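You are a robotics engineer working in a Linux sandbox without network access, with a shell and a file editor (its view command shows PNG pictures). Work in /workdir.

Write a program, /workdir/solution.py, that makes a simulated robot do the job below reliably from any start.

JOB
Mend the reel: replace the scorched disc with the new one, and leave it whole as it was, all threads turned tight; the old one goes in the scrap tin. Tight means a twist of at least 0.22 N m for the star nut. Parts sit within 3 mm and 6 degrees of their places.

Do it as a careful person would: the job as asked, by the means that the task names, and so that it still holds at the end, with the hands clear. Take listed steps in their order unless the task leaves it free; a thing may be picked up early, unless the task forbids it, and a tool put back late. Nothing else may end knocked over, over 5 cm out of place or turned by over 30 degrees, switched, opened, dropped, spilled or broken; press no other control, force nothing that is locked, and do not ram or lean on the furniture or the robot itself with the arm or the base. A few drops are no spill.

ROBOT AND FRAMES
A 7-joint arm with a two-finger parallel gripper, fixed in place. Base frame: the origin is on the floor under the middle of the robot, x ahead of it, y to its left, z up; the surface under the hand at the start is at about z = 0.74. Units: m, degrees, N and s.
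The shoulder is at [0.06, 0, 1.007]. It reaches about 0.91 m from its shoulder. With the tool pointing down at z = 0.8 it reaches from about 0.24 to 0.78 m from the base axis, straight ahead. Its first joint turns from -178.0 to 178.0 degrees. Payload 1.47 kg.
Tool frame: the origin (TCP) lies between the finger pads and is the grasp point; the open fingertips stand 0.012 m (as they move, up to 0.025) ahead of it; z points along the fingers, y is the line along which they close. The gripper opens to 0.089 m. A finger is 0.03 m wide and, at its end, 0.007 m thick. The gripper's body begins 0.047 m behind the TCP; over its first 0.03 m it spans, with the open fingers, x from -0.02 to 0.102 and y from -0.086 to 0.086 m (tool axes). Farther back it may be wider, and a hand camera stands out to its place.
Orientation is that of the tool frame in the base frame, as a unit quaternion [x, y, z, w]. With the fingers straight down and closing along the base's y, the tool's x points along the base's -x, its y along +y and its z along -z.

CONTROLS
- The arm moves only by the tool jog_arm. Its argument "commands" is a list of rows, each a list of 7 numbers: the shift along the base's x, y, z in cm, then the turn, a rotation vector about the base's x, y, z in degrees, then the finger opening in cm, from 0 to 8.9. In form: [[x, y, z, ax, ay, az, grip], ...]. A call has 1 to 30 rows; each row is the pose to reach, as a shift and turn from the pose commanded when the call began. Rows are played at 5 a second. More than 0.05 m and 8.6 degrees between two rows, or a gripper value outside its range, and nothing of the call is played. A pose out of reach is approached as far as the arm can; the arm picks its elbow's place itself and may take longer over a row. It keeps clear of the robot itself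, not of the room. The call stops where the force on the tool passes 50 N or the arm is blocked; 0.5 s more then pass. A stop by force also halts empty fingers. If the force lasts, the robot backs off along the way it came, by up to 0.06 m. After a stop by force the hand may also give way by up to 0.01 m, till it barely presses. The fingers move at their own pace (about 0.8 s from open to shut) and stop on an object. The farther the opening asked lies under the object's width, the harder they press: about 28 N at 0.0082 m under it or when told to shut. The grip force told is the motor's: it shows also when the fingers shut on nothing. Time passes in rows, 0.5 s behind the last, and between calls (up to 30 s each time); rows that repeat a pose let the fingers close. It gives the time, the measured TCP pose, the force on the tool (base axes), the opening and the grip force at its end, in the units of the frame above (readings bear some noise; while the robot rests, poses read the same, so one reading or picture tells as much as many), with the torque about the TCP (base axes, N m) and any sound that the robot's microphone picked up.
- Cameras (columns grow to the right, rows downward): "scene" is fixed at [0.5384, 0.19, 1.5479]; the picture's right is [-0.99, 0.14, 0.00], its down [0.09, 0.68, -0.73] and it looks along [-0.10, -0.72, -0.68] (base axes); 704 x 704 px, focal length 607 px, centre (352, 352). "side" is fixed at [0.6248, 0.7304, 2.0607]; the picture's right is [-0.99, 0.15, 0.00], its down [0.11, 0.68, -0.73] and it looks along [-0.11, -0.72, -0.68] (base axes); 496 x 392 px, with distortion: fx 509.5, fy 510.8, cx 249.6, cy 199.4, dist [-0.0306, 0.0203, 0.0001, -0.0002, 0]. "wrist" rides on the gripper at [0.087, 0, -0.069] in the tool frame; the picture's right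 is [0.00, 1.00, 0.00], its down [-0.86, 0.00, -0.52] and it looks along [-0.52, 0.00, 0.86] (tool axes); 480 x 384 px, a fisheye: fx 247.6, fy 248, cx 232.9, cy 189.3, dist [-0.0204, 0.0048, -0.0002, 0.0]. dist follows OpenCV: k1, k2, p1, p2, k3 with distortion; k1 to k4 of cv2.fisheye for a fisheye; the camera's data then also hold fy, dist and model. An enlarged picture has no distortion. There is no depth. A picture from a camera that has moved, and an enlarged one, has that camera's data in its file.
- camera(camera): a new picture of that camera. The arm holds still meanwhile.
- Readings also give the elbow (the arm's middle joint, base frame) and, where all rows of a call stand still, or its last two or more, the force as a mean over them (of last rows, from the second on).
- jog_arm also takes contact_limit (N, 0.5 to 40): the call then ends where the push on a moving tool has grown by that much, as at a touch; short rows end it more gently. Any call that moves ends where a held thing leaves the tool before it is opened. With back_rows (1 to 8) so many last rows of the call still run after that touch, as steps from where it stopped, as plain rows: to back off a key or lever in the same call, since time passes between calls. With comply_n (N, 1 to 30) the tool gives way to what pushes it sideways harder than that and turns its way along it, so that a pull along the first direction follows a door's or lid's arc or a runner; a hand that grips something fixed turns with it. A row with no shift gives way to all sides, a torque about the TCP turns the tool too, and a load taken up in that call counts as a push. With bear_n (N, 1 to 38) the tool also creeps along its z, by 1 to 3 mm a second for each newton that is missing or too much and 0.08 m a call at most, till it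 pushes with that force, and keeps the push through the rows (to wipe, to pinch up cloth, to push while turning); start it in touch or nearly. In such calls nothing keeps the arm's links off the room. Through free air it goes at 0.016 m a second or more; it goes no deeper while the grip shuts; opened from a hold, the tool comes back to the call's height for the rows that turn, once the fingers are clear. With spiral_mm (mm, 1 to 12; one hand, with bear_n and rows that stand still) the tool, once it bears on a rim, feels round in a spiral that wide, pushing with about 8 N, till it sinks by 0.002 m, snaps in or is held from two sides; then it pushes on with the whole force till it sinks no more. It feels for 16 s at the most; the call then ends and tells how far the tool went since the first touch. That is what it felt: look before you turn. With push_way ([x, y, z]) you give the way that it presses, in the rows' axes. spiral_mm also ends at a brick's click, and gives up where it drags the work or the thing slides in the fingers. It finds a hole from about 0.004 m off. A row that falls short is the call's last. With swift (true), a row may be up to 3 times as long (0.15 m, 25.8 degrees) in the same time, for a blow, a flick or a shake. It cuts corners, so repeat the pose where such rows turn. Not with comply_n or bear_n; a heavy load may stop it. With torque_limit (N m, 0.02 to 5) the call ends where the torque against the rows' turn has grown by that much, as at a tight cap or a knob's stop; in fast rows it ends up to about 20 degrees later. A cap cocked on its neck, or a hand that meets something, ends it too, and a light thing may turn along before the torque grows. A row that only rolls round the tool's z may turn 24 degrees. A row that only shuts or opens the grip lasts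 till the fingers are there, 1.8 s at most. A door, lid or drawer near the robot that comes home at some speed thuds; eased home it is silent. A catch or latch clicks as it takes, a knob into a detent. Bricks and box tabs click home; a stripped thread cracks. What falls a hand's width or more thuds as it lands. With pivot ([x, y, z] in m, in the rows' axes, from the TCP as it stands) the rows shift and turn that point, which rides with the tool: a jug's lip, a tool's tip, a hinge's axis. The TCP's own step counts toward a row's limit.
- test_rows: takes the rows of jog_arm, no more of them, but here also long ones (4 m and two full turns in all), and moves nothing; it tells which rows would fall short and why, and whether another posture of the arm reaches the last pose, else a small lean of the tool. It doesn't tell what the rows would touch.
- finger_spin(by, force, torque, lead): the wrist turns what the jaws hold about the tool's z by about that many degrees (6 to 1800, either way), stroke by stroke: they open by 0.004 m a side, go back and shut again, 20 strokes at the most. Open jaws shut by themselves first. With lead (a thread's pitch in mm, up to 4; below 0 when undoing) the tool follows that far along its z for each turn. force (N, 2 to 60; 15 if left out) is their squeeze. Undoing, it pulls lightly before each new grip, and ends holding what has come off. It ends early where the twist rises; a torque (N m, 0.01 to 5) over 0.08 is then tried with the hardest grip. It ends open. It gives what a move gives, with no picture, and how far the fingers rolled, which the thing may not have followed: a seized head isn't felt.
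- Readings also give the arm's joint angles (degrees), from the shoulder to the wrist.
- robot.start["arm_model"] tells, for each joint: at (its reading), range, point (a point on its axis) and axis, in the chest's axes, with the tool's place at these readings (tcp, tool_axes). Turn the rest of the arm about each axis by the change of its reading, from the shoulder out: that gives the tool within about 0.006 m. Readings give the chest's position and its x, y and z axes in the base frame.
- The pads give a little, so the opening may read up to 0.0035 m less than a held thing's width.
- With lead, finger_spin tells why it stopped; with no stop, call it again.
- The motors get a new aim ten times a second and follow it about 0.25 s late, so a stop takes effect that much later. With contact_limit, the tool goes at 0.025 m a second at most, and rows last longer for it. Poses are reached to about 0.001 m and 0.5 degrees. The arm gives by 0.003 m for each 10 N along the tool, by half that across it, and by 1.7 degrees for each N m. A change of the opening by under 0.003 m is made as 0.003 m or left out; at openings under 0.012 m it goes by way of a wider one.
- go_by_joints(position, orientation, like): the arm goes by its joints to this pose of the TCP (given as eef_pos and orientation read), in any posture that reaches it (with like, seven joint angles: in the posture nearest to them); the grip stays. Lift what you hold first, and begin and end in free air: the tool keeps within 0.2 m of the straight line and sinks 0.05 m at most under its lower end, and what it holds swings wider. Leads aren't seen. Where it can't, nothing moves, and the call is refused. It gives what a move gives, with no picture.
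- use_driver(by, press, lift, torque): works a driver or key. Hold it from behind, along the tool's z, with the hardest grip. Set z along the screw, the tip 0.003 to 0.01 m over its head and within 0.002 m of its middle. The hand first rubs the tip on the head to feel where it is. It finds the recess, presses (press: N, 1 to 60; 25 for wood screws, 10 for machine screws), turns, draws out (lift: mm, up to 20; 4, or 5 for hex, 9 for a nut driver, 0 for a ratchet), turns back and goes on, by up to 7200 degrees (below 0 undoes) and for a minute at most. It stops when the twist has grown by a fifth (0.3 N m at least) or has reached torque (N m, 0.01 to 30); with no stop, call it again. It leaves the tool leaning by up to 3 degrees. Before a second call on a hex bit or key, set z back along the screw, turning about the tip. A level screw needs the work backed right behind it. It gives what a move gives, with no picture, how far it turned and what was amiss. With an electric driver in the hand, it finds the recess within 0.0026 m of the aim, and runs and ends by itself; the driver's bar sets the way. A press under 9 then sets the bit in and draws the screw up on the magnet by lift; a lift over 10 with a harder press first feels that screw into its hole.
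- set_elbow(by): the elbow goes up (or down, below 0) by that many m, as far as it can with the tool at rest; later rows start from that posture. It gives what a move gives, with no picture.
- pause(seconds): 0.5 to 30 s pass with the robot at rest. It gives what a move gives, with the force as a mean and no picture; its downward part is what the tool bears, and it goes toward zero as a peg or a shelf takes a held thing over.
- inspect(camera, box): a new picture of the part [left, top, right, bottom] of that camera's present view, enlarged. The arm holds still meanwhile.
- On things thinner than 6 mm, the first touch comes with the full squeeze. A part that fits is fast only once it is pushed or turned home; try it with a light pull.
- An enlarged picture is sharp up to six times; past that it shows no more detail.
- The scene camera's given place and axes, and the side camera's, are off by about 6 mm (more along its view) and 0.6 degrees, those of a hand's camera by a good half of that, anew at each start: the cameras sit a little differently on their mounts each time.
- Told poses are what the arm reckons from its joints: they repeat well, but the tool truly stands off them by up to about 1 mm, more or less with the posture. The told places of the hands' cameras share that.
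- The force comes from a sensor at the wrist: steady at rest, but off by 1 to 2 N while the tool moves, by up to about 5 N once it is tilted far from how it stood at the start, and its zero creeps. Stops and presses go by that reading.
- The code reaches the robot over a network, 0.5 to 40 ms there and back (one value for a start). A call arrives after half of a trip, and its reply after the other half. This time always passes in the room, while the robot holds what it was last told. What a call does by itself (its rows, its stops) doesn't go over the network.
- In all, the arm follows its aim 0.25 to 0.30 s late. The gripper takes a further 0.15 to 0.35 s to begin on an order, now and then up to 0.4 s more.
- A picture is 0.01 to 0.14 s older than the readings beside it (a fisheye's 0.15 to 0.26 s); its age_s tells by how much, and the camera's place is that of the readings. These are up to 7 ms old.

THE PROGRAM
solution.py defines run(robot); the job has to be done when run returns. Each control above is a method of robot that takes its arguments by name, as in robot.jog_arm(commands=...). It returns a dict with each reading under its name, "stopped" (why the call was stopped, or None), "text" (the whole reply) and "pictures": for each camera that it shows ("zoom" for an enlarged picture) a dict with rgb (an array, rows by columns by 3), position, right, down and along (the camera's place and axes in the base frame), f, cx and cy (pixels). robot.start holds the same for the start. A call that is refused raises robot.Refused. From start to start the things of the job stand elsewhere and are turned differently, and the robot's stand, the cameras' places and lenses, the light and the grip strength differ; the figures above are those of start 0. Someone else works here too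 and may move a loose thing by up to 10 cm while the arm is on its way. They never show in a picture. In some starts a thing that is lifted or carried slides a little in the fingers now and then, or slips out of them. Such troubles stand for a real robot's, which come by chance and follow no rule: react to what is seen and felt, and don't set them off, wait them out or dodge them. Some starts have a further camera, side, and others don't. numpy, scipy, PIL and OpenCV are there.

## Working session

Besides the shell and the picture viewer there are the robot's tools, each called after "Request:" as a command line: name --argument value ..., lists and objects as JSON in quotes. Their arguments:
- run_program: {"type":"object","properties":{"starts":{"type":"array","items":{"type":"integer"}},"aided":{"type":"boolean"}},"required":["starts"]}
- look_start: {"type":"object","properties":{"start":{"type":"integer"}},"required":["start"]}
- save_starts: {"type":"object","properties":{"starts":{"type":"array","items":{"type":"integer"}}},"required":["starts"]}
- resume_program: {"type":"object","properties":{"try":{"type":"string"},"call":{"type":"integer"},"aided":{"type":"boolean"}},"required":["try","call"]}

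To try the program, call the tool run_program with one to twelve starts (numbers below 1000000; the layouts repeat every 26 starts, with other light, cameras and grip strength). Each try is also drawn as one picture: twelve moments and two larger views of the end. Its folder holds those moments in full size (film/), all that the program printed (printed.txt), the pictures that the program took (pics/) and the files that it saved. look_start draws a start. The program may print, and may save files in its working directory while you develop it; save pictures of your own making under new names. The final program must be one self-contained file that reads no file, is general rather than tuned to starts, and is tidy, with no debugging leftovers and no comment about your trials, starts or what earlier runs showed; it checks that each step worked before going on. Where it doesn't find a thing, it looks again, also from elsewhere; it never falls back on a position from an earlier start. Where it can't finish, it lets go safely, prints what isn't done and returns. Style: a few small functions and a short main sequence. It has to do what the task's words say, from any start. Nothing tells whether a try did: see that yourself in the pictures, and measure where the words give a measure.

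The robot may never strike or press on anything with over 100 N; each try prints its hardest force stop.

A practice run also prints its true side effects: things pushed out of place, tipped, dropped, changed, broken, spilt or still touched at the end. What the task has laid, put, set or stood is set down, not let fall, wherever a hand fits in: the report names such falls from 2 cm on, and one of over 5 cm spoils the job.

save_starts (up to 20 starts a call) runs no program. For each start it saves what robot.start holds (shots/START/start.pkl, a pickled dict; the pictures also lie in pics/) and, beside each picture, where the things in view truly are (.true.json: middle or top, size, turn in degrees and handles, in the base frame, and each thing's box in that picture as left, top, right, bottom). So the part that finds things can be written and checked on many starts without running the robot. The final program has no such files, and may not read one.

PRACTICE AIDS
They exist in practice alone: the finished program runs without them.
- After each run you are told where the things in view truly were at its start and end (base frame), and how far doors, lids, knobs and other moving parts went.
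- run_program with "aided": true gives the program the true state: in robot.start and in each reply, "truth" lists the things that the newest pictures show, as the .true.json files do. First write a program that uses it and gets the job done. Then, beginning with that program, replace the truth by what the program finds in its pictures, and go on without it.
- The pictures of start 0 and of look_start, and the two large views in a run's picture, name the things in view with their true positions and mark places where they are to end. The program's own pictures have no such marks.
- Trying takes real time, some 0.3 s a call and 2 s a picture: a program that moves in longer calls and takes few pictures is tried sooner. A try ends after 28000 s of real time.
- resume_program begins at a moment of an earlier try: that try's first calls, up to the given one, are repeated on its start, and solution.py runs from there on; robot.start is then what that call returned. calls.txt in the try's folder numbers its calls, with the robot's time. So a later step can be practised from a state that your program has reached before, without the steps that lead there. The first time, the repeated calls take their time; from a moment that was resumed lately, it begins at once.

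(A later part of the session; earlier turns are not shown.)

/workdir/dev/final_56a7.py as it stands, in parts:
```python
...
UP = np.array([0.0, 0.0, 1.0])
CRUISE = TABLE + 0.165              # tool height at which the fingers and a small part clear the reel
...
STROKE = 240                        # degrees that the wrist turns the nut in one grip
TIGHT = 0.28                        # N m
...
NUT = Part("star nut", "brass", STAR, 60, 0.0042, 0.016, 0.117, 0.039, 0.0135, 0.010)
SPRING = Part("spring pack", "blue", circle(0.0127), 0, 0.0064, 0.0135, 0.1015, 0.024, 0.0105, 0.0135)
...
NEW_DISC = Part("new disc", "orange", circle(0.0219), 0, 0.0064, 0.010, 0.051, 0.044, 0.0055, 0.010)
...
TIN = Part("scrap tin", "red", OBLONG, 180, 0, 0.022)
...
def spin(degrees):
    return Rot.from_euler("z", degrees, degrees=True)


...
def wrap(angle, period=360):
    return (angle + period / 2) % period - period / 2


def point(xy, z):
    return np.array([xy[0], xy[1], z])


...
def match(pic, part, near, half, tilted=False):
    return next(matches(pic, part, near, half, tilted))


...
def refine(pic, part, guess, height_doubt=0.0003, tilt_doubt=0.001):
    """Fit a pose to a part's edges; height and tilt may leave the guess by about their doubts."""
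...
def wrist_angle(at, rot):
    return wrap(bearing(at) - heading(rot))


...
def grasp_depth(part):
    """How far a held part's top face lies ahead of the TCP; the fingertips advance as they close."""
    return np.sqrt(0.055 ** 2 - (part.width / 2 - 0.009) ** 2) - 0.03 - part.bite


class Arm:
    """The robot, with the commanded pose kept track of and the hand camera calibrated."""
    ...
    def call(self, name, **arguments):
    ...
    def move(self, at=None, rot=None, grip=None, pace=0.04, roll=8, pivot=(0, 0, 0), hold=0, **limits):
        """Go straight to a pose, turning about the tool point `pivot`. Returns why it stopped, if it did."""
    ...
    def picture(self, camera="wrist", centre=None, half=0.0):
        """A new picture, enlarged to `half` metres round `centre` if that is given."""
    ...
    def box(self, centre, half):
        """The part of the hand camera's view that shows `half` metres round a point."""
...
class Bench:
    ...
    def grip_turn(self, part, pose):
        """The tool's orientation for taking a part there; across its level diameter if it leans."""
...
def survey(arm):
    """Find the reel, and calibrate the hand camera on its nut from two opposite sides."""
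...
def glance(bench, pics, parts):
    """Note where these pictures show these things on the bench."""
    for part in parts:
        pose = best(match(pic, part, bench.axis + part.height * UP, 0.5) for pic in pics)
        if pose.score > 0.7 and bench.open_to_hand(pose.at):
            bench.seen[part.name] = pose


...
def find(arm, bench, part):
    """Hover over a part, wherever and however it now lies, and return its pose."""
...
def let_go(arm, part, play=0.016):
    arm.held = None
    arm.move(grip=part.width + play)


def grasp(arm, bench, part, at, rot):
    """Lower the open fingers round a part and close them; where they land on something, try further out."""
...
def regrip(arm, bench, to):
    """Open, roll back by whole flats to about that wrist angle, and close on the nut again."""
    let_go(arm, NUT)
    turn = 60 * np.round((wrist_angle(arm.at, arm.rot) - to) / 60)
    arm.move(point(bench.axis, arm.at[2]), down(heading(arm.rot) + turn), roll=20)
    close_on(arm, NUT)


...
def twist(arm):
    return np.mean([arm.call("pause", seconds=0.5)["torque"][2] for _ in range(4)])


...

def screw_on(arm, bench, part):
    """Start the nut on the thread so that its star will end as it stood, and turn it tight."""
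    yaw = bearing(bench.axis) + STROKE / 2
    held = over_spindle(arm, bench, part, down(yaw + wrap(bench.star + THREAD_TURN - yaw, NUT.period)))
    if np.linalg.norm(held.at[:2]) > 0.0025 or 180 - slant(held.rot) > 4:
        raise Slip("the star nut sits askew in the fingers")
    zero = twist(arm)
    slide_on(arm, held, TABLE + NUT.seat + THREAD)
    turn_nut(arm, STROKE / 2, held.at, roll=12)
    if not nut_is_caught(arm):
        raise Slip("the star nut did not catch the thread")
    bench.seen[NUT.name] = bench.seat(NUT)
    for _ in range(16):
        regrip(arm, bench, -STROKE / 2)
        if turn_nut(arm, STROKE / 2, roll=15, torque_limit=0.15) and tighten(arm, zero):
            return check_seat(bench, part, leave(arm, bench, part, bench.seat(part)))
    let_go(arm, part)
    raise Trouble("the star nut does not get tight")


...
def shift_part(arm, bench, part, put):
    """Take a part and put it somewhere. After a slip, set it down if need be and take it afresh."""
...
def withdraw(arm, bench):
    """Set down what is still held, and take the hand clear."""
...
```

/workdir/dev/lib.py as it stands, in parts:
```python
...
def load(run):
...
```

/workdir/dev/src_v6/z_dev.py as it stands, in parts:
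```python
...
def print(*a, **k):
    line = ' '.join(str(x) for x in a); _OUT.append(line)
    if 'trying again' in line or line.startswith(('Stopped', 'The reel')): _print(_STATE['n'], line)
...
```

```bash
cd /workdir; cat > dev/x_probe7.py <<'E'


def _nut(arm):
    for t in arm.reading.get('truth') or []:
        if t['name'] == 'star nut': return t.get('yaw')

TOTAL = [0.0]
_turn_nut = turn_nut


def turn_nut(arm, to, *a, **k):
    w = wrist_angle(arm.at, arm.rot)
    r = _turn_nut(arm, to, *a, **k)
    TOTAL[0] += wrist_angle(arm.at, arm.rot) - w
    return r

ROUNDS = [1]


def tighten(arm, zero):
    if wrist_angle(arm.at, arm.rot) > 20:
        regrip(arm, BENCH[0], -60)
    width, y0, n0 = arm.reading['opening'], _nut(arm), TOTAL[0]
    print('torque rose at', round(n0), 'nut', y0, 'grip', arm.reading['grasp_force'])
    out = []
    for k in range(ROUNDS[0]):
        peak = 0
        for n in range(40):
            turn_nut(arm, wrist_angle(arm.at, arm.rot) + 2, roll=0.3)
            peak = max(peak, arm.reading['torque'][2] - zero)
            if k == 0 and n % 2: out.append('%.0f:%.2f' % (n0 + wrap(y0 - _nut(arm)), arm.reading['torque'][2] - zero))
            if arm.reading['opening'] > width + 0.0025: break
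        out.append('[w%.0f n%.0f %.2f/%.2f]' % (TOTAL[0], n0 + wrap(y0 - _nut(arm)), peak, twist(arm) - zero))
        turn_nut(arm, wrist_angle(arm.at, arm.rot) - 14, roll=4)
    print(' '.join(out))
    return True

BENCH = [None]


def run(robot):
    arm = Arm(robot)
    bench = BENCH[0] = survey(arm)
    glance(bench, robot.start["pictures"].values(), (TIN, NEW_DISC))
    shift_part(arm, bench, NUT, park)
    print('unscrewed by', round(TOTAL[0]))
    shift_part(arm, bench, SPRING, park)
    print('no spring'); TOTAL[0] = 0; ROUNDS[0] = 3
    shift_part(arm, bench, NUT, screw_on)
    shift_part(arm, bench, NUT, park)
    shift_part(arm, bench, SPRING, fit)
    print('spring'); TOTAL[0] = 0; ROUNDS[0] = 24
    shift_part(arm, bench, NUT, screw_on)
    withdraw(arm, bench)
E
cat dev/final_56a7.py dev/x_probe7.py > solution.py
```

```text
(no output)
```

Request:
run_program --starts '[84,78]' --aided true

```text
start 84: the program ran to its end; ended at 1271 s after 748 calls; force stops 0; side effects: none; picture: runs/048_start84/film.png
truly, at the start (base frame, m): new disc middle [0.61, -0.404, 0.745], turned -170.0 degrees; reel spool middle [0.714, -0.219, 0.802], turned -135.0 degrees; thrust collar middle [0.714, -0.219, 0.823], turned -135.0 degrees; spring pack middle [0.714, -0.219, 0.834], turned -135.0 degrees; star nut middle [0.714, -0.219, 0.849], turned -135.0 degrees; scrap top [0.493, -0.306, 0.744], turned 14.0 degrees; scrap tin middle [0.493, -0.306, 0.751], turned 14.0 degrees
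truly, at the end (base frame, m): new disc middle [0.61, -0.404, 0.745], turned -170.0 degrees; reel spool middle [0.714, -0.219, 0.802], turned -137.0 degrees; thrust collar middle [0.714, -0.219, 0.823], turned -137.0 degrees; spring pack middle [0.714, -0.219, 0.834], turned -138.0 degrees; star nut middle [0.714, -0.219, 0.849], turned -110.0 degrees; scrap top [0.493, -0.306, 0.744], turned 14.0 degrees; scrap tin middle [0.493, -0.306, 0.751], turned 14.0 degrees; leaflet middle [0.94, -0.454, 0.873], turned -119.0 degrees
unscrewed by -2396
no spring
torque rose at 2147 nut 46.0 grip 21.0
2150:0.24 2154:0.29 2158:0.30 2160:0.63 2160:0.59 2160:0.68 [w2173 n2160 0.68/0.66] [w2173 n2160 0.67/0.68] [w2173 n2160 0.67/0.64]
spring
torque rose at 2170 nut -39.0 grip 21.1
2173:0.19 2177:0.15 2180:0.19 2184:0.20 2187:0.30 2191:0.22 2194:0.37 2197:0.38 2198:0.46 2200:0.50 2201:0.64 2203:0.60 [w2218 n2203 0.64/0.31] [w2224 n2208 0.68/0.29] [w2228 n2212 0.66/0.33] [w2232 n2215 0.67/0.37] [w2234 n2218 0.69/0.41] [w2236 n2220 0.64/0.39] [w2238 n2222 0.69/0.42] [w2240 n2224 0.66/0.44] [w2242 n2226 0.65/0.41] [w2244 n2228 0.70/0.44] [w2246 n2229 0.67/0.48] [w2246 n2230 0.66/0.46] [w2248 n2232 0.65/0.45] [w2248 n2233 0.70/0.52] [w2250 n2234 0.68/0.43] [w2250 n2235 0.65/0.39] [w2252 n2236 0.66/0.49] [w2254 n2237 0.62/0.47] [w2254 n2238 0.64/0.49] [w2254 n2238 0.64/0.45] [w2256 n2239 0.68/0.46] [w2256 n2240 0.66/0.54] [w2256 n2240 0.70/0.47] [w2258 n2241 0.70/0.49]

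start 78: the program ran to its end; ended at 1275 s after 765 calls; force stops 0; side effects: none; picture: runs/048_start78/film.png
truly, at the start (base frame, m): new disc middle [0.414, -0.455, 0.745], turned 172.0 degrees; reel spool middle [0.538, -0.396, 0.802], turned -135.0 degrees; thrust collar middle [0.538, -0.396, 0.823], turned -135.0 degrees; spring pack middle [0.538, -0.396, 0.834], turned -135.0 degrees; star nut middle [0.538, -0.396, 0.849], turned -135.0 degrees; scrap top [0.457, -0.653, 0.744], turned -98.0 degrees
truly, at the end (base frame, m): new disc middle [0.414, -0.455, 0.745], turned 172.0 degrees; reel spool middle [0.538, -0.396, 0.802], turned -137.0 degrees; thrust collar middle [0.538, -0.396, 0.823], turned -137.0 degrees; spring pack middle [0.538, -0.396, 0.834], turned -137.0 degrees; star nut middle [0.538, -0.396, 0.849], turned -173.0 degrees; scrap top [0.457, -0.653, 0.744], turned -98.0 degrees; leaflet middle [0.798, -0.544, 0.873], turned -133.0 degrees; scrap tin middle [0.457, -0.653, 0.751], turned -98.0 degrees
unscrewed by -2375
no spring
torque rose at 2147 nut 44.0 grip 25.1
2150:0.22 2154:0.29 2158:0.27 2159:0.68 2159:0.63 2159:0.71 2159:0.66 [w2175 n2159 0.74/0.64] [w2175 n2159 0.74/0.50] [w2175 n2159 0.73/0.62]
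spring
torque rose at 2167 nut -95.0 grip 25.1
2171:0.12 2175:0.15 2179:0.14 2183:0.21 2186:0.27 2190:0.31 2193:0.34 2197:0.31 2201:0.43 2203:0.49 2204:0.58 2206:0.52 2207:0.61 [w2221 n2208 0.63/0.20] [w2227 n2212 0.75/0.42] [w2229 n2216 0.74/0.42] [w2233 n2219 0.69/0.55] [w2237 n2222 0.75/0.36] [w2239 n2224 0.72/0.38] [w2241 n2226 0.72/0.41] [w2243 n2228 0.73/0.47] [w2245 n2230 0.69/0.49] [w2245 n2232 0.64/0.41] [w2247 n2233 0.72/0.45] [w2249 n2234 0.68/0.53] [w2251 n2236 0.73/0.35] [w2251 n2237 0.72/0.43] [w2253 n2238 0.70/0.38] [w2253 n2239 0.70/0.30] [w2255 n2240 0.74/0.34] [w2255 n2241 0.71/0.40] [w2257 n2242 0.72/0.40] [w2257 n2242 0.71/0.24] [w2257 n2243 0.69/0.34] [w2259 n2244 0.71/0.36] [w2259 n2245 0.66/0.33] [w2259 n2245 0.68/0.41]
```

```bash
cd /workdir; cp dev/final_56a7.py solution.py
```

```text
(no output)
```

```bash
cd /workdir; cat > dev/x_probe8.py <<'E'


def _nut(arm):
    for t in arm.reading.get('truth') or []:
        if t['name'] == 'star nut': return t.get('yaw')

THREAD_TURN = 2160
STATE = {}


def height(arm, bench, label):
    if arm.held: let_go(arm, NUT)
    arm.move(point(bench.axis, CRUISE), arm.rot, 0.089)
    top = bench.axis + NUT.seat * UP
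    pics, points, springs = [], [], []
    for side in (0, 180):
        rot = spin(side) * bench.home
        arm.move(point(bench.axis, CRUISE), arm.rot)
        arm.move(point(bench.axis, CRUISE), rot, roll=20)
        arm.move(top + 0.035 * UP + rot.apply([0.035, 0, 0]), rot)
        pic = arm.picture(centre=top, half=0.03)
        pose = refine(pic, NUT, match(pic, NUT, top, 0.004), 0.00001, 0.0001)
        pics.append(pic); points.append(pose.at)
    rays = [(at - pic["position"]) / np.linalg.norm(at - pic["position"]) for pic, at in zip(pics, points)]
    across = [np.eye(3) - np.outer(r, r) for r in rays]
    x = np.linalg.solve(sum(across), sum(m @ at for m, at in zip(across, points)))
    STATE.setdefault('x', x)
    print(label, 'yaw', _nut(arm), 'offset mm', np.round(1000 * (x - STATE['x']), 3))
    arm.move(point(bench.axis, CRUISE), arm.rot)
    arm.move(point(bench.axis, CRUISE), bench.home, roll=20)


def grab(arm, bench):
    pose = find(arm, bench, NUT)
    rot = bench.grip_turn(NUT, pose)
    grasp(arm, bench, NUT, bench.axis + NUT.seat * UP - rot.apply(grasp_depth(NUT) * UP), rot)


def by(arm, bench, angle):
    grab(arm, bench)
    turn_nut(arm, wrist_angle(arm.at, arm.rot) + angle)


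def rock(arm, rounds, until=None):
    width = arm.reading['opening']
    for k in range(rounds):
        for n in range(40):
            turn_nut(arm, wrist_angle(arm.at, arm.rot) + 2, roll=0.3)
            if arm.reading['opening'] > width + 0.0025: break
        turn_nut(arm, wrist_angle(arm.at, arm.rot) - 14, roll=4)
        if until and until(): break


def tighten(arm, zero):
    if wrist_angle(arm.at, arm.rot) > 60:
        regrip(arm, STATE['bench'], -30)
    rock(arm, 1)
    return True


def run(robot):
    arm = Arm(robot)
    bench = STATE['bench'] = survey(arm)
    print([t for t in arm.reading['truth'] if t['name'] == 'star nut'])
    glance(bench, robot.start["pictures"].values(), (TIN, NEW_DISC))
    height(arm, bench, 'as found')
    height(arm, bench, 'as found again')
    for a in (-60, -120, -180):
        by(arm, bench, -60); height(arm, bench, 'spring %d' % a)
    shift_part(arm, bench, NUT, park)
    shift_part(arm, bench, SPRING, park)
    shift_part(arm, bench, NUT, screw_on)
    height(arm, bench, 'no spring, at stop')
    for a in (-60, -120):
        by(arm, bench, -60); height(arm, bench, 'no spring %d' % a)
    shift_part(arm, bench, NUT, park)
    shift_part(arm, bench, SPRING, fit)
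    shift_part(arm, bench, NUT, screw_on)
    height(arm, bench, 'spring, one push')
    grab(arm, bench); rock(arm, 5); height(arm, bench, 'spring, six pushes')
    grab(arm, bench); rock(arm, 10); height(arm, bench, 'spring, sixteen pushes')
    withdraw(arm, bench)
E
cat dev/final_56a7.py dev/x_probe8.py > solution.py
```

```text
(no output)
```

Request:
run_program --starts '[76,82]' --aided true

```text
start 76: the program ran to its end; ended at 1238 s after 770 calls; force stops 0; side effects: none; picture: runs/049_start76/film.png
truly, at the start (base frame, m): new disc middle [0.502, 0.146, 0.745], turned -125.0 degrees; reel spool middle [0.66, 0.35, 0.802], turned -90.0 degrees; thrust collar middle [0.66, 0.35, 0.823], turned -90.0 degrees; spring pack middle [0.66, 0.35, 0.834], turned -90.0 degrees; star nut middle [0.66, 0.35, 0.849], turned -90.0 degrees; scrap top [0.693, 0.143, 0.744], turned -56.0 degrees
truly, at the end (base frame, m): new disc middle [0.502, 0.146, 0.745], turned -125.0 degrees; reel spool middle [0.66, 0.35, 0.802], turned -91.0 degrees; thrust collar middle [0.66, 0.35, 0.823], turned -92.0 degrees; spring pack middle [0.66, 0.35, 0.834], turned -112.0 degrees; star nut middle [0.66, 0.35, 0.849], turned 12.0 degrees; scrap top [0.693, 0.143, 0.744], turned -56.0 degrees; scrap tin middle [0.693, 0.143, 0.751], turned -56.0 degrees; leaflet middle [0.931, 0.352, 0.873], turned -87.0 degrees
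[{'name': 'star nut', 'centre': [0.66, 0.35, 0.849], 'size': [0.044, 0.039, 0.016], 'yaw': -90.0, 'tilt': 0, 'foot_top_z': [0.841, 0.857]}]
as found yaw -90.0 offset mm [0. 0. 0.]
as found again yaw -90.0 offset mm [-0.156  0.016 -0.115]
spring -60 yaw -30.0 offset mm [-0.052  0.182  0.012]
spring -120 yaw 30.0 offset mm [-0.041 -0.088  0.317]
spring -180 yaw 90.0 offset mm [-0.076 -0.214  0.644]
no spring, at stop yaw 30.0 offset mm [-0.058  0.018 -0.205]
no spring -60 yaw 90.0 offset mm [-0.094  0.02   0.366]
no spring -120 yaw 150.0 offset mm [-0.134  0.009  0.376]
spring, one push yaw 41.0 offset mm [-0.098 -0.21  -0.299]
spring, six pushes yaw 25.0 offset mm [-0.034 -0.144 -0.193]
spring, sixteen pushes yaw 12.0 offset mm [-0.035 -0.096 -0.061]

start 82: the program ran to its end; ended at 1242 s after 763 calls; force stops 0; side effects: none; picture: runs/049_start82/film.png
truly, at the start (base frame, m): new disc middle [0.664, 0.108, 0.745], turned 79.0 degrees; reel spool middle [0.66, 0.25, 0.802], turned -90.0 degrees; thrust collar middle [0.66, 0.25, 0.823], turned -90.0 degrees; spring pack middle [0.66, 0.25, 0.834], turned -90.0 degrees; star nut middle [0.66, 0.25, 0.849], turned -90.0 degrees; scrap top [0.665, -0.085, 0.744], turned -115.0 degrees
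truly, at the end (base frame, m): new disc middle [0.664, 0.108, 0.745], turned 79.0 degrees; reel spool middle [0.66, 0.25, 0.802], turned -91.0 degrees; thrust collar middle [0.66, 0.25, 0.823], turned -92.0 degrees; spring pack middle [0.66, 0.25, 0.834], turned -92.0 degrees; star nut middle [0.66, 0.25, 0.849], turned 14.0 degrees; scrap top [0.665, -0.085, 0.744], turned -115.0 degrees; leaflet middle [0.892, 0.255, 0.873], turned -87.0 degrees; scrap tin middle [0.665, -0.085, 0.751], turned -115.0 degrees
[{'name': 'star nut', 'centre': [0.66, 0.25, 0.849], 'size': [0.044, 0.039, 0.016], 'yaw': -90.0, 'tilt': 0, 'foot_top_z': [0.841, 0.857]}]
as found yaw -90.0 offset mm [0. 0. 0.]
as found again yaw -90.0 offset mm [-0.102  0.129  0.215]
spring -60 yaw -30.0 offset mm [-0.17  -0.02   0.472]
spring -120 yaw 30.0 offset mm [-0.064  0.166  0.649]
spring -180 yaw 90.0 offset mm [-0.068  0.134  0.948]
no spring, at stop yaw 30.0 offset mm [-0.104  0.139  0.055]
no spring -60 yaw 90.0 offset mm [-0.103  0.062  0.494]
no spring -120 yaw 150.0 offset mm [-0.173  0.359  0.569]
spring, one push yaw 43.0 offset mm [-0.066  0.02  -0.166]
spring, six pushes yaw 29.0 offset mm [0.068 0.17  0.043]
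spring, sixteen pushes yaw 14.0 offset mm [-0.047  0.211 -0.003]
```

```bash
cd /workdir; cp dev/final_56a7.py solution.py
```

```text
(no output)
```

```bash
cd /workdir; md5sum solution.py; python3 - <<'E'
import glob, json, os, cv2, numpy as np
fs=sorted(glob.glob('runs/049_start76/pics/*zoom.json'))
sel=[]
for f in fs:
    j=json.load(open(f))
    p=np.array(j['position']); d=np.hypot(p[0]-0.66,p[1]-0.35)
    if 0.11<d<0.135 and p[2]<0.975: sel.append(f)
print(len(sel), [os.path.basename(f)[:3] for f in sel])
ims=[cv2.imread(f[:-5]+'.png') for f in sel]
print(ims[0].shape, json.load(open(sel[0]))['f'])
pick=[0,8,10,16,20]
cv2.imwrite('dev/z.png',np.hstack([cv2.resize(ims[i],(300,300)) for i in pick]))
E
```

```text
56a7dbfc090241f221c430847346e0b3  solution.py
22 ['032', '038', '048', '054', '077', '083', '106', '112', '134', '140', '360', '366', '385', '391', '410', '416', '638', '643', '712', '717', '824', '829']
(480, 480, 3) 972.3
```

View /workdir/dev/z.png

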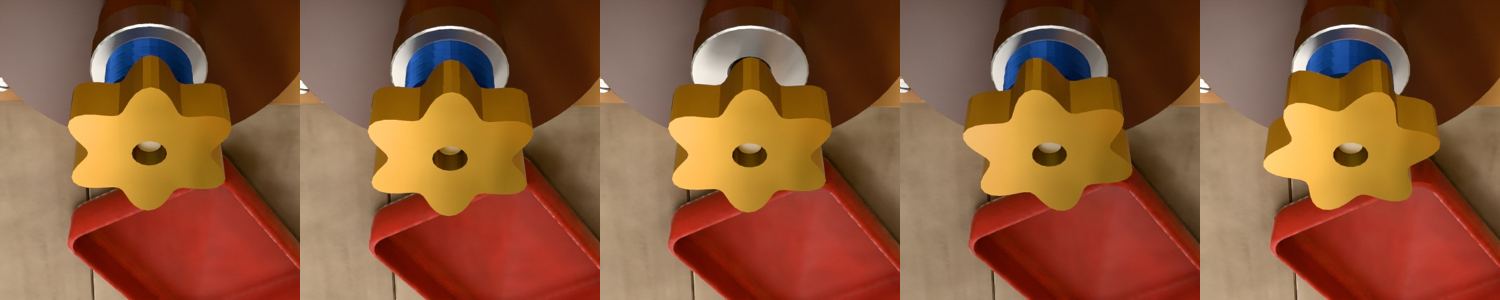

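```bash
cd /workdir; python3 - <<'E'
import glob, json, os, cv2, numpy as np
labels=['found','found2','sp-60','sp-120','sp-180','nosp stop','nosp-60','nosp-120','sp 1 push','sp 6 push','sp 16 push']
for run,(x,y) in (('049_start76',(0.66,0.35)),('049_start82',(0.66,0.25))):
    sel=[]
    for f in sorted(glob.glob(f'runs/{run}/pics/*zoom.json')):
        j=json.load(open(f)); p=np.array(j['position']); d=np.hypot(p[0]-x,p[1]-y)
        if 0.11<d<0.135 and p[2]<0.975: sel.append(f)
    res=[]
    for f in sel:
        im=cv2.imread(f[:-5]+'.png').astype(float)
        h,w=im.shape[:2]
        b=im[...,0]-0.25*im[...,2]           # blue channel: pale tip against brass
        sub=cv2.GaussianBlur(b,(0,0),3)[h//2-30:h//2+30,w//2-30:w//2+30]
        r,c=np.unravel_index(sub.argmax(),sub.shape); r+=h//2-30; c+=w//2-30
        win=b[r-16:r+16,c-22:c+23]
        lo=np.percentile(win,40); hi=np.median(b[r-1:r+2,c-2:c+3])
        a=np.clip((win-lo-0.15*(hi-lo))/(0.7*(hi-lo)),0,1)
        res.append(a[:,16:29].sum()/13)
    res=np.array(res).reshape(-1,2).mean(1)
    k=np.polyfit([0.208,0.417,0.625],res[2:5],1)[0]
    print(run,'px/mm',round(k,2))
    for l,v in zip(labels,res): print('  %-11s %.2f px  %+.3f mm'%(l,v,(v-res[5])/k))
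E
```

```text
049_start76 px/mm -2.81
  found       9.92 px  +0.206 mm
  found2      10.41 px  +0.029 mm
  sp-60       14.91 px  -1.568 mm
  sp-120      14.74 px  -1.507 mm
  sp-180      13.74 px  -1.151 mm
  nosp stop   10.50 px  -0.000 mm
  nosp-60     14.32 px  -1.357 mm
  nosp-120    13.04 px  -0.906 mm
  sp 1 push   10.96 px  -0.165 mm
  sp 6 push   11.50 px  -0.355 mm
  sp 16 push  11.84 px  -0.478 mm
049_start82 px/mm -5.62
  found       13.75 px  +0.010 mm
  found2      14.86 px  -0.187 mm
  sp-60       13.13 px  +0.120 mm
  sp-120      12.76 px  +0.185 mm
  sp-180      10.78 px  +0.537 mm
  nosp stop   13.80 px  -0.000 mm
  nosp-60     12.18 px  +0.288 mm
  nosp-120    11.40 px  +0.427 mm
  sp 1 push   15.15 px  -0.240 mm
  sp 6 push   15.40 px  -0.284 mm
  sp 16 push  15.24 px  -0.256 mm
```

```bash
cd /workdir; cat build.sh dev/sub.py; ls src; cp -r src dev/src_v6b; grep -n "TIGHT\|THREAD_TURN\|def twist\|twist(" src/*
```

```text
#!/bin/bash
cd /workdir; cat src/a_head.py src/b_vision.py src/c_arm.py src/d_job.py > solution.py
[ "$1" = dev ] && cat src/z_dev.py >> solution.py
python3 -c "import solution"
def sub(f,a,b):
    s=open(f).read(); assert s.count(a)==1,(f,a,s.count(a)); open(f,'w').write(s.replace(a,b))
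A,B,C,D=['/workdir/src/%s.py'%n for n in('a_head','b_vision','c_arm','d_job')]
a_head.py
b_vision.py
c_arm.py
d_job.py
z_dev.py
src/a_head.py:19:THREAD_TURN = 6 * 360 + 47          # and how far it turns meanwhile
src/a_head.py:22:TIGHT = 0.28                        # N m
src/d_job.py:462:def twist(arm):
src/d_job.py:470:        if arm.reading["torque"][2] - zero > 1.3 * TIGHT:
src/d_job.py:471:            if twist(arm) - zero > TIGHT or arm.reading["opening"] > NUT.width + 0.0015:
src/d_job.py:479:    held = over_spindle(arm, bench, part, down(yaw + wrap(bench.star + THREAD_TURN - yaw, NUT.period)))
src/d_job.py:482:    zero = twist(arm)
```

```bash
cd /workdir; python3 - <<'E'
exec(open('/workdir/dev/sub.py').read())
sub(A,'THREAD_TURN = 6 * 360 + 47 ','THREAD_TURN = 6 * 360 + 56 ')
sub(A,'TIGHT = 0.28                        # N m\n','TIGHT = 0.22                        # N m\nPUSHES = 4                          # with which the nut is tightened\n')
s=open(D).read()
a=s.index('def twist(arm):'); b=s.index('def screw_on(')
s=s[:a]+'''def tighten(arm, bench, zero):
    """Turn the nut on slowly till it spreads the fingers, and push again, since it still creeps at that twist.

    Tells whether the last push bore twice the twist asked; some of it is lost in rubbing on the spring pack.
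    """
    regrip(arm, bench, -STROKE / 4)
    for _ in range(PUSHES):
        turn_nut(arm, wrist_angle(arm.at, arm.rot) - 10)
        twist = 0
        while arm.reading["opening"] < NUT.width + 0.0025:
            if wrist_angle(arm.at, arm.rot) > STROKE / 2:
                return False
            turn_nut(arm, wrist_angle(arm.at, arm.rot) + 2, roll=0.3)
            twist = max(twist, arm.reading["torque"][2] - zero)
    print(f"twist on the star nut: {twist:.2f} N m")
    return twist > 2 * TIGHT


'''+s[b:]
open(D,'w').write(s)
sub(D,'    zero = twist(arm)\n','    zero = arm.call("pause", seconds=1)["torque"][2]\n')
sub(D,'and tighten(arm, zero):','and tighten(arm, bench, zero):')
sub(C,'''box(centre, half):''','''box(centre, half):''') if False else None
E
tail -c 200 src/c_arm.py | cat -A | tail -5; head -3 src/d_job.py | cat -A
./build.sh; diff dev/final_56a7.py solution.py; awk 'length>120' solution.py; md5sum solution.py
```

```text
= start["pictures"]["wrist"]["rgb"].shape[1::-1]$
        low = np.clip(pixels.min(0) - 8, 0, np.array(size) - 40)$
        return [int(v) for v in (*low, *np.clip(pixels.max(0) + 8, low + 40, size))]$
$
$
$
# ---------------------------------------------------------------- the bench$
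19c19
< THREAD_TURN = 6 * 360 + 47          # and how far it turns meanwhile
---
> THREAD_TURN = 6 * 360 + 56          # and how far it turns meanwhile
22c22,23
< TIGHT = 0.28                        # N m
---
> TIGHT = 0.22                        # N m
> PUSHES = 4                          # with which the nut is tightened
933,934c934,935
< def twist(arm):
<     return np.mean([arm.call("pause", seconds=0.5)["torque"][2] for _ in range(4)])
---
> def tighten(arm, bench, zero):
>     """Turn the nut on slowly till it spreads the fingers, and push again, since it still creeps at that twist.
936,944c937,949
< 
< def tighten(arm, zero):
<     """Turn the nut on in small steps while the wrist can; tell whether it then holds the twist asked."""
<     while wrist_angle(arm.at, arm.rot) < STROKE / 2 + 20:
<         turn_nut(arm, wrist_angle(arm.at, arm.rot) + 4)
<         if arm.reading["torque"][2] - zero > 1.3 * TIGHT:
<             if twist(arm) - zero > TIGHT or arm.reading["opening"] > NUT.width + 0.0015:
<                 return True
<     return False
---
>     Tells whether the last push bore twice the twist asked; some of it is lost in rubbing on the spring pack.
>     """
>     regrip(arm, bench, -STROKE / 4)
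>     for _ in range(PUSHES):
>         turn_nut(arm, wrist_angle(arm.at, arm.rot) - 10)
>         twist = 0
>         while arm.reading["opening"] < NUT.width + 0.0025:
>             if wrist_angle(arm.at, arm.rot) > STROKE / 2:
>                 return False
>             turn_nut(arm, wrist_angle(arm.at, arm.rot) + 2, roll=0.3)
>             twist = max(twist, arm.reading["torque"][2] - zero)
>     print(f"twist on the star nut: {twist:.2f} N m")
>     return twist > 2 * TIGHT
953c958
<     zero = twist(arm)
---
>     zero = arm.call("pause", seconds=1)["torque"][2]
961c966
<         if turn_nut(arm, STROKE / 2, roll=15, torque_limit=0.15) and tighten(arm, zero):
---
>         if turn_nut(arm, STROKE / 2, roll=15, torque_limit=0.15) and tighten(arm, bench, zero):
926c7630f1209754a17d36a33efa6ce5  solution.py
```

```bash
cd /workdir; python3 - <<'E'
exec(open('/workdir/dev/sub.py').read())
s=open(C).read(); open(C,'w').write(s.rstrip('\n')+'\n')
sub(D,'print(f"twist on the star nut: {twist:.2f} N m")','print(f"The star nut bore a twist of {twist:.2f} N m.")')
E
cat > solution.py <<'E'
def run(robot):
    for shift, lean in [(0.5,0),(1,0),(1.5,0),(2,0),(3,0),(4,0),(0,0.5),(0,1),(0,2),(0,3),(1,1)]:
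        try:
            robot.jog_arm(commands=[[shift/10,0,0,lean,0,20,8.9]])
            robot.jog_arm(commands=[[-shift/10,0,0,-lean,0,-7*n,8.9] for n in (1,2,2.857)])
            print(shift, lean, 'ok')
        except robot.Refused as e:
            print(shift, lean, 'refused')
E
```

```text
(no output)
```

Request:
run_program --starts '[76]' --aided true

```text
start 76: the program ran to its end; ended at 18 s after 20 calls; force stops 0; side effects: none; picture: runs/050_start76/film.png
truly, at the start (base frame, m): new disc middle [0.502, 0.146, 0.745], turned -125.0 degrees; reel spool middle [0.66, 0.35, 0.802], turned -90.0 degrees; thrust collar middle [0.66, 0.35, 0.823], turned -90.0 degrees; spring pack middle [0.66, 0.35, 0.834], turned -90.0 degrees; star nut middle [0.66, 0.35, 0.849], turned -90.0 degrees; scrap top [0.693, 0.143, 0.744], turned -56.0 degrees
truly, at the end (base frame, m): new disc middle [0.502, 0.146, 0.745], turned -125.0 degrees; reel spool middle [0.66, 0.35, 0.802], turned -90.0 degrees; thrust collar middle [0.66, 0.35, 0.823], turned -90.0 degrees; spring pack middle [0.66, 0.35, 0.834], turned -90.0 degrees; star nut middle [0.66, 0.35, 0.849], turned -90.0 degrees; scrap top [0.693, 0.143, 0.744], turned -56.0 degrees
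0.5 0 ok
1 0 ok
1.5 0 ok
2 0 ok
3 0 refused
4 0 refused
0 0.5 ok
0 1 ok
0 2 ok
0 3 ok
1 1 ok
```

```bash
cd /workdir; ./build.sh; md5sum solution.py
```

```text
5f84f31d30e2d42315bf863640a09076  solution.py
```

Request:
run_program --starts '[88,89,90,91,92,93,94,95,96,97,98,99]'

```text
start 88: the program ran to its end; ended at 737 s after 452 calls; force stops 0; side effects: none; picture: runs/051_start88/film.png
truly, at the start (base frame, m): new disc middle [0.493, 0.044, 0.745], turned 40.0 degrees; reel spool middle [0.66, 0.2, 0.802], turned -90.0 degrees; thrust collar middle [0.66, 0.2, 0.823], turned -90.0 degrees; spring pack middle [0.66, 0.2, 0.834], turned -90.0 degrees; star nut middle [0.66, 0.2, 0.849], turned -90.0 degrees; scrap top [0.75, -0.017, 0.744], turned 101.0 degrees; scrap tin middle [0.75, -0.017, 0.751], turned 101.0 degrees
truly, at the end (base frame, m): new disc middle [0.66, 0.2, 0.786], turned 37.0 degrees; reel spool middle [0.66, 0.2, 0.802], turned -91.0 degrees; thrust collar middle [0.66, 0.2, 0.823], turned -90.0 degrees; spring pack middle [0.66, 0.201, 0.834], turned 138.0 degrees; star nut middle [0.66, 0.2, 0.849], turned 30.0 degrees; scorched disc middle [0.747, -0.018, 0.749], turned 30.0 degrees; scrap top [0.75, -0.017, 0.744], turned 101.0 degrees; leaflet middle [0.929, 0.307, 0.873], turned -83.0 degrees; scrap tin middle [0.75, -0.017, 0.751], turned 101.0 degrees
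The star nut bore a twist of 0.68 N m.
The reel is mended, and the scorched disc is in the scrap tin.

start 89: the program ran to its end; ended at 722 s after 459 calls; force stops 0; side effects: none; picture: runs/051_start89/film.png
truly, at the start (base frame, m): new disc middle [0.36, -0.437, 0.745], turned -49.0 degrees; reel spool middle [0.537, -0.396, 0.802], turned -135.0 degrees; thrust collar middle [0.537, -0.396, 0.823], turned -135.0 degrees; spring pack middle [0.537, -0.396, 0.834], turned -135.0 degrees; star nut middle [0.537, -0.396, 0.849], turned -135.0 degrees; scrap top [0.398, -0.594, 0.744], turned -46.0 degrees
truly, at the end (base frame, m): new disc middle [0.537, -0.396, 0.786], turned -50.0 degrees; reel spool middle [0.537, -0.396, 0.802], turned -136.0 degrees; thrust collar middle [0.538, -0.396, 0.823], turned -136.0 degrees; spring pack middle [0.538, -0.396, 0.834], turned -136.0 degrees; star nut middle [0.537, -0.396, 0.849], turned -13.0 degrees; scorched disc middle [0.381, -0.568, 0.749], turned -135.0 degrees; scrap top [0.398, -0.594, 0.744], turned -46.0 degrees; leaflet middle [0.79, -0.547, 0.873], turned -151.0 degrees; scrap tin middle [0.398, -0.594, 0.751], turned -46.0 degrees
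The star nut bore a twist of 0.64 N m.
The reel is mended, and the scorched disc is in the scrap tin.

start 90: the program ran to its end; ended at 683 s after 443 calls; force stops 0; side effects: none; picture: runs/051_start90/film.png
truly, at the start (base frame, m): new disc middle [0.524, -0.092, 0.745], turned -114.0 degrees; reel spool middle [0.66, 0.0, 0.802], turned -90.0 degrees; thrust collar middle [0.66, 0.0, 0.823], turned -90.0 degrees; spring pack middle [0.66, 0.0, 0.834], turned -90.0 degrees; star nut middle [0.66, 0.0, 0.849], turned -90.0 degrees; scrap top [0.648, -0.244, 0.744], turned -95.0 degrees
truly, at the end (base frame, m): new disc middle [0.66, 0.0, 0.786], turned -114.0 degrees; reel spool middle [0.661, 0.0, 0.802], turned -91.0 degrees; thrust collar middle [0.66, 0.0, 0.823], turned -91.0 degrees; spring pack middle [0.66, 0.0, 0.834], turned -91.0 degrees; star nut middle [0.66, 0.0, 0.849], turned 28.0 degrees; scorched disc middle [0.648, -0.24, 0.749], turned -170.0 degrees; scrap top [0.648, -0.244, 0.744], turned -95.0 degrees; leaflet middle [0.948, -0.094, 0.873], turned -101.0 degrees; scrap tin middle [0.648, -0.244, 0.751], turned -95.0 degrees
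The star nut bore a twist of 0.79 N m.
The reel is mended, and the scorched disc is in the scrap tin.

start 91: the program ran to its end; ended at 767 s after 478 calls; force stops 0; side effects: none; picture: runs/051_start91/film.png
truly, at the start (base frame, m): new disc middle [0.623, 0.175, 0.745], turned -101.0 degrees; reel spool middle [0.66, 0.35, 0.802], turned -90.0 degrees; thrust collar middle [0.66, 0.35, 0.823], turned -90.0 degrees; spring pack middle [0.66, 0.35, 0.834], turned -90.0 degrees; star nut middle [0.66, 0.35, 0.849], turned -90.0 degrees; scrap top [0.632, 0.014, 0.744], turned -74.0 degrees
truly, at the end (base frame, m): new disc middle [0.66, 0.35, 0.786], turned -101.0 degrees; reel spool middle [0.66, 0.35, 0.802], turned -90.0 degrees; thrust collar middle [0.66, 0.35, 0.823], turned -122.0 degrees; spring pack middle [0.66, 0.35, 0.834], turned -121.0 degrees; star nut middle [0.66, 0.35, 0.849], turned 87.0 degrees; scorched disc middle [0.633, 0.017, 0.749], turned -131.0 degrees; scrap top [0.632, 0.014, 0.744], turned -74.0 degrees; leaflet middle [0.954, 0.341, 0.873], turned -104.0 degrees; scrap tin middle [0.632, 0.014, 0.751], turned -74.0 degrees
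The star nut bore a twist of 0.83 N m.
The reel is mended, and the scorched disc is in the scrap tin.

start 92: the program ran to its end; ended at 740 s after 451 calls; force stops 0; side effects: none; picture: runs/051_start92/film.png
truly, at the start (base frame, m): new disc middle [0.734, 0.102, 0.745], turned -82.0 degrees; reel spool middle [0.71, 0.25, 0.802], turned -90.0 degrees; thrust collar middle [0.71, 0.25, 0.823], turned -90.0 degrees; spring pack middle [0.71, 0.25, 0.834], turned -90.0 degrees; star nut middle [0.71, 0.25, 0.849], turned -90.0 degrees; scrap top [0.545, 0.121, 0.744], turned 119.0 degrees; scrap tin middle [0.545, 0.121, 0.751], turned 119.0 degrees
truly, at the end (base frame, m): new disc middle [0.71, 0.25, 0.786], turned -83.0 degrees; reel spool middle [0.71, 0.25, 0.802], turned -90.0 degrees; thrust collar middle [0.71, 0.25, 0.823], turned -90.0 degrees; spring pack middle [0.71, 0.25, 0.834], turned -91.0 degrees; star nut middle [0.71, 0.25, 0.849], turned 15.0 degrees; scorched disc middle [0.545, 0.121, 0.749], turned -120.0 degrees; scrap top [0.545, 0.121, 0.744], turned 119.0 degrees; scrap tin middle [0.545, 0.121, 0.751], turned 119.0 degrees; leaflet middle [0.948, 0.15, 0.873], turned -93.0 degrees
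The star nut bore a twist of 0.71 N m.
The reel is mended, and the scorched disc is in the scrap tin.

start 93: the program ran to its end; ended at 734 s after 468 calls; force stops 0; side effects: none; picture: runs/051_start93/film.png
truly, at the start (base frame, m): new disc middle [0.663, 0.065, 0.745], turned 124.0 degrees; reel spool middle [0.66, 0.2, 0.802], turned -90.0 degrees; thrust collar middle [0.66, 0.2, 0.823], turned -90.0 degrees; spring pack middle [0.66, 0.2, 0.834], turned -90.0 degrees; star nut middle [0.66, 0.2, 0.849], turned -90.0 degrees; scrap top [0.722, -0.066, 0.744], turned -55.0 degrees
truly, at the end (base frame, m): new disc middle [0.66, 0.2, 0.786], turned 124.0 degrees; reel spool middle [0.659, 0.2, 0.802], turned -91.0 degrees; thrust collar middle [0.66, 0.2, 0.823], turned -111.0 degrees; spring pack middle [0.66, 0.2, 0.834], turned -91.0 degrees; star nut middle [0.66, 0.2, 0.849], turned 33.0 degrees; scorched disc middle [0.719, -0.065, 0.749], turned 30.0 degrees; scrap top [0.722, -0.066, 0.744], turned -55.0 degrees; leaflet middle [0.942, 0.304, 0.873], turned -99.0 degrees; scrap tin middle [0.722, -0.066, 0.751], turned -55.0 degrees
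The star nut bore a twist of 0.58 N m.
The reel is mended, and the scorched disc is in the scrap tin.

start 94: the program ran to its end; ended at 725 s after 448 calls; force stops 0; side effects: none; picture: runs/051_start94/film.png
truly, at the start (base frame, m): new disc middle [0.735, 0.003, 0.745], turned 21.0 degrees; reel spool middle [0.66, 0.2, 0.802], turned -90.0 degrees; thrust collar middle [0.66, 0.2, 0.823], turned -90.0 degrees; spring pack middle [0.66, 0.2, 0.834], turned -90.0 degrees; star nut middle [0.66, 0.2, 0.849], turned -90.0 degrees; scrap top [0.663, -0.139, 0.744], turned -115.0 degrees; scrap tin middle [0.663, -0.139, 0.751], turned -115.0 degrees
truly, at the end (base frame, m): new disc middle [0.66, 0.2, 0.786], turned -39.0 degrees; reel spool middle [0.659, 0.2, 0.802], turned -90.0 degrees; thrust collar middle [0.66, 0.2, 0.823], turned -90.0 degrees; spring pack middle [0.66, 0.2, 0.834], turned 139.0 degrees; star nut middle [0.66, 0.2, 0.849], turned 31.0 degrees; scorched disc middle [0.661, -0.137, 0.749], turned -61.0 degrees; scrap top [0.663, -0.139, 0.744], turned -115.0 degrees; leaflet middle [0.929, 0.303, 0.873], turned -91.0 degrees; scrap tin middle [0.663, -0.139, 0.751], turned -115.0 degrees
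The star nut bore a twist of 0.72 N m.
The reel is mended, and the scorched disc is in the scrap tin.

start 95: the program ran to its end; ended at 762 s after 456 calls; force stops 0; side effects: none; picture: runs/051_start95/film.png
truly, at the start (base frame, m): new disc middle [0.566, 0.079, 0.745], turned -19.0 degrees; reel spool middle [0.66, 0.3, 0.802], turned -90.0 degrees; thrust collar middle [0.66, 0.3, 0.823], turned -90.0 degrees; spring pack middle [0.66, 0.3, 0.834], turned -90.0 degrees; star nut middle [0.66, 0.3, 0.849], turned -90.0 degrees; scrap top [0.753, -0.039, 0.744], turned -108.0 degrees
truly, at the end (base frame, m): new disc middle [0.66, 0.3, 0.786], turned -19.0 degrees; reel spool middle [0.66, 0.3, 0.802], turned -90.0 degrees; thrust collar middle [0.66, 0.3, 0.823], turned -111.0 degrees; spring pack middle [0.66, 0.3, 0.834], turned 128.0 degrees; star nut middle [0.66, 0.3, 0.849], turned 27.0 degrees; scorched disc middle [0.755, -0.038, 0.749], turned -40.0 degrees; scrap top [0.753, -0.039, 0.744], turned -108.0 degrees; leaflet middle [0.964, 0.304, 0.873], turned -103.0 degrees; scrap tin middle [0.753, -0.039, 0.751], turned -108.0 degrees
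The star nut bore a twist of 0.82 N m.
The reel is mended, and the scorched disc is in the scrap tin.

start 96: the program ran to its end; ended at 712 s after 447 calls; force stops 0; side effects: none; picture: runs/051_start96/film.png
truly, at the start (base frame, m): new disc middle [0.65, -0.012, 0.745], turned 84.0 degrees; reel spool middle [0.66, 0.2, 0.802], turned -90.0 degrees; thrust collar middle [0.66, 0.2, 0.823], turned -90.0 degrees; spring pack middle [0.66, 0.2, 0.834], turned -90.0 degrees; star nut middle [0.66, 0.2, 0.849], turned -90.0 degrees; scrap top [0.715, -0.143, 0.744], turned -63.0 degrees
truly, at the end (base frame, m): new disc middle [0.66, 0.201, 0.786], turned 82.0 degrees; reel spool middle [0.66, 0.2, 0.802], turned -90.0 degrees; thrust collar middle [0.66, 0.2, 0.823], turned -150.0 degrees; spring pack middle [0.66, 0.2, 0.834], turned -91.0 degrees; star nut middle [0.66, 0.2, 0.849], turned 32.0 degrees; scorched disc middle [0.713, -0.145, 0.749], turned 20.0 degrees; scrap top [0.715, -0.143, 0.744], turned -63.0 degrees; leaflet middle [0.94, 0.27, 0.873], turned -74.0 degrees; scrap tin middle [0.715, -0.143, 0.751], turned -63.0 degrees
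The star nut bore a twist of 0.76 N m.
The reel is mended, and the scorched disc is in the scrap tin.

start 97: the program ran to its end; ended at 785 s after 485 calls; force stops 0; side effects: none; picture: runs/051_start97/film.png
truly, at the start (base frame, m): new disc middle [0.507, -0.033, 0.745], turned -5.0 degrees; reel spool middle [0.66, 0.1, 0.802], turned -90.0 degrees; thrust collar middle [0.66, 0.1, 0.823], turned -90.0 degrees; spring pack middle [0.66, 0.1, 0.834], turned -90.0 degrees; star nut middle [0.66, 0.1, 0.849], turned -90.0 degrees; scrap top [0.642, -0.157, 0.744], turned -36.0 degrees
truly, at the end (base frame, m): new disc middle [0.66, 0.101, 0.786], turned -6.0 degrees; reel spool middle [0.66, 0.1, 0.802], turned -91.0 degrees; thrust collar middle [0.66, 0.1, 0.823], turned -91.0 degrees; spring pack middle [0.66, 0.1, 0.834], turned 138.0 degrees; star nut middle [0.66, 0.1, 0.849], turned 29.0 degrees; scorched disc middle [0.641, -0.158, 0.749], turned -90.0 degrees; scrap top [0.642, -0.157, 0.744], turned -36.0 degrees; leaflet middle [0.898, 0.154, 0.873], turned -75.0 degrees; scrap tin middle [0.642, -0.157, 0.751], turned -36.0 degrees
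The star nut bore a twist of 0.84 N m.
The reel is mended, and the scorched disc is in the scrap tin.

start 98: the program ran to its end; ended at 707 s after 446 calls; force stops 0; side effects: none; picture: runs/051_start98/film.png
truly, at the start (base frame, m): new disc middle [0.691, -0.047, 0.745], turned 66.0 degrees; reel spool middle [0.66, 0.1, 0.802], turned -90.0 degrees; thrust collar middle [0.66, 0.1, 0.823], turned -90.0 degrees; spring pack middle [0.66, 0.1, 0.834], turned -90.0 degrees; star nut middle [0.66, 0.1, 0.849], turned -90.0 degrees; scrap top [0.525, -0.072, 0.744], turned 156.0 degrees
truly, at the end (base frame, m): new disc middle [0.66, 0.1, 0.786], turned 65.0 degrees; reel spool middle [0.66, 0.1, 0.802], turned -90.0 degrees; thrust collar middle [0.66, 0.1, 0.823], turned -90.0 degrees; spring pack middle [0.66, 0.1, 0.834], turned -91.0 degrees; star nut middle [0.66, 0.1, 0.849], turned 32.0 degrees; scorched disc middle [0.525, -0.071, 0.749], turned -90.0 degrees; scrap top [0.525, -0.072, 0.744], turned 156.0 degrees; leaflet middle [0.937, 0.046, 0.873], turned -91.0 degrees; scrap tin middle [0.525, -0.072, 0.751], turned 156.0 degrees
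The star nut bore a twist of 0.68 N m.
The reel is mended, and the scorched disc is in the scrap tin.

start 99: the program ran to its end; ended at 846 s after 523 calls; force stops 0; side effects: none; picture: runs/051_start99/film.png
truly, at the start (base frame, m): new disc middle [0.636, -0.056, 0.745], turned 125.0 degrees; reel spool middle [0.66, 0.25, 0.802], turned -90.0 degrees; thrust collar middle [0.66, 0.25, 0.823], turned -90.0 degrees; spring pack middle [0.66, 0.25, 0.834], turned -90.0 degrees; star nut middle [0.66, 0.25, 0.849], turned -90.0 degrees; scrap top [0.73, 0.064, 0.744], turned -94.0 degrees
truly, at the end (base frame, m): new disc middle [0.66, 0.25, 0.786], turned 125.0 degrees; reel spool middle [0.66, 0.25, 0.802], turned -89.0 degrees; thrust collar middle [0.66, 0.25, 0.823], turned 71.0 degrees; spring pack middle [0.66, 0.25, 0.834], turned -127.0 degrees; star nut middle [0.66, 0.25, 0.849], turned 27.0 degrees; scorched disc middle [0.725, 0.065, 0.749], turned -30.0 degrees; scrap top [0.73, 0.064, 0.744], turned -94.0 degrees; scrap tin middle [0.73, 0.064, 0.751], turned -94.0 degrees; leaflet middle [0.969, 0.119, 0.873], turned -99.0 degrees
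the thrust collar left the fingers; trying again
the thrust collar left the fingers; trying again
The star nut bore a twist of 0.73 N m.
The reel is mended, and the scorched disc is in the scrap tin.
```

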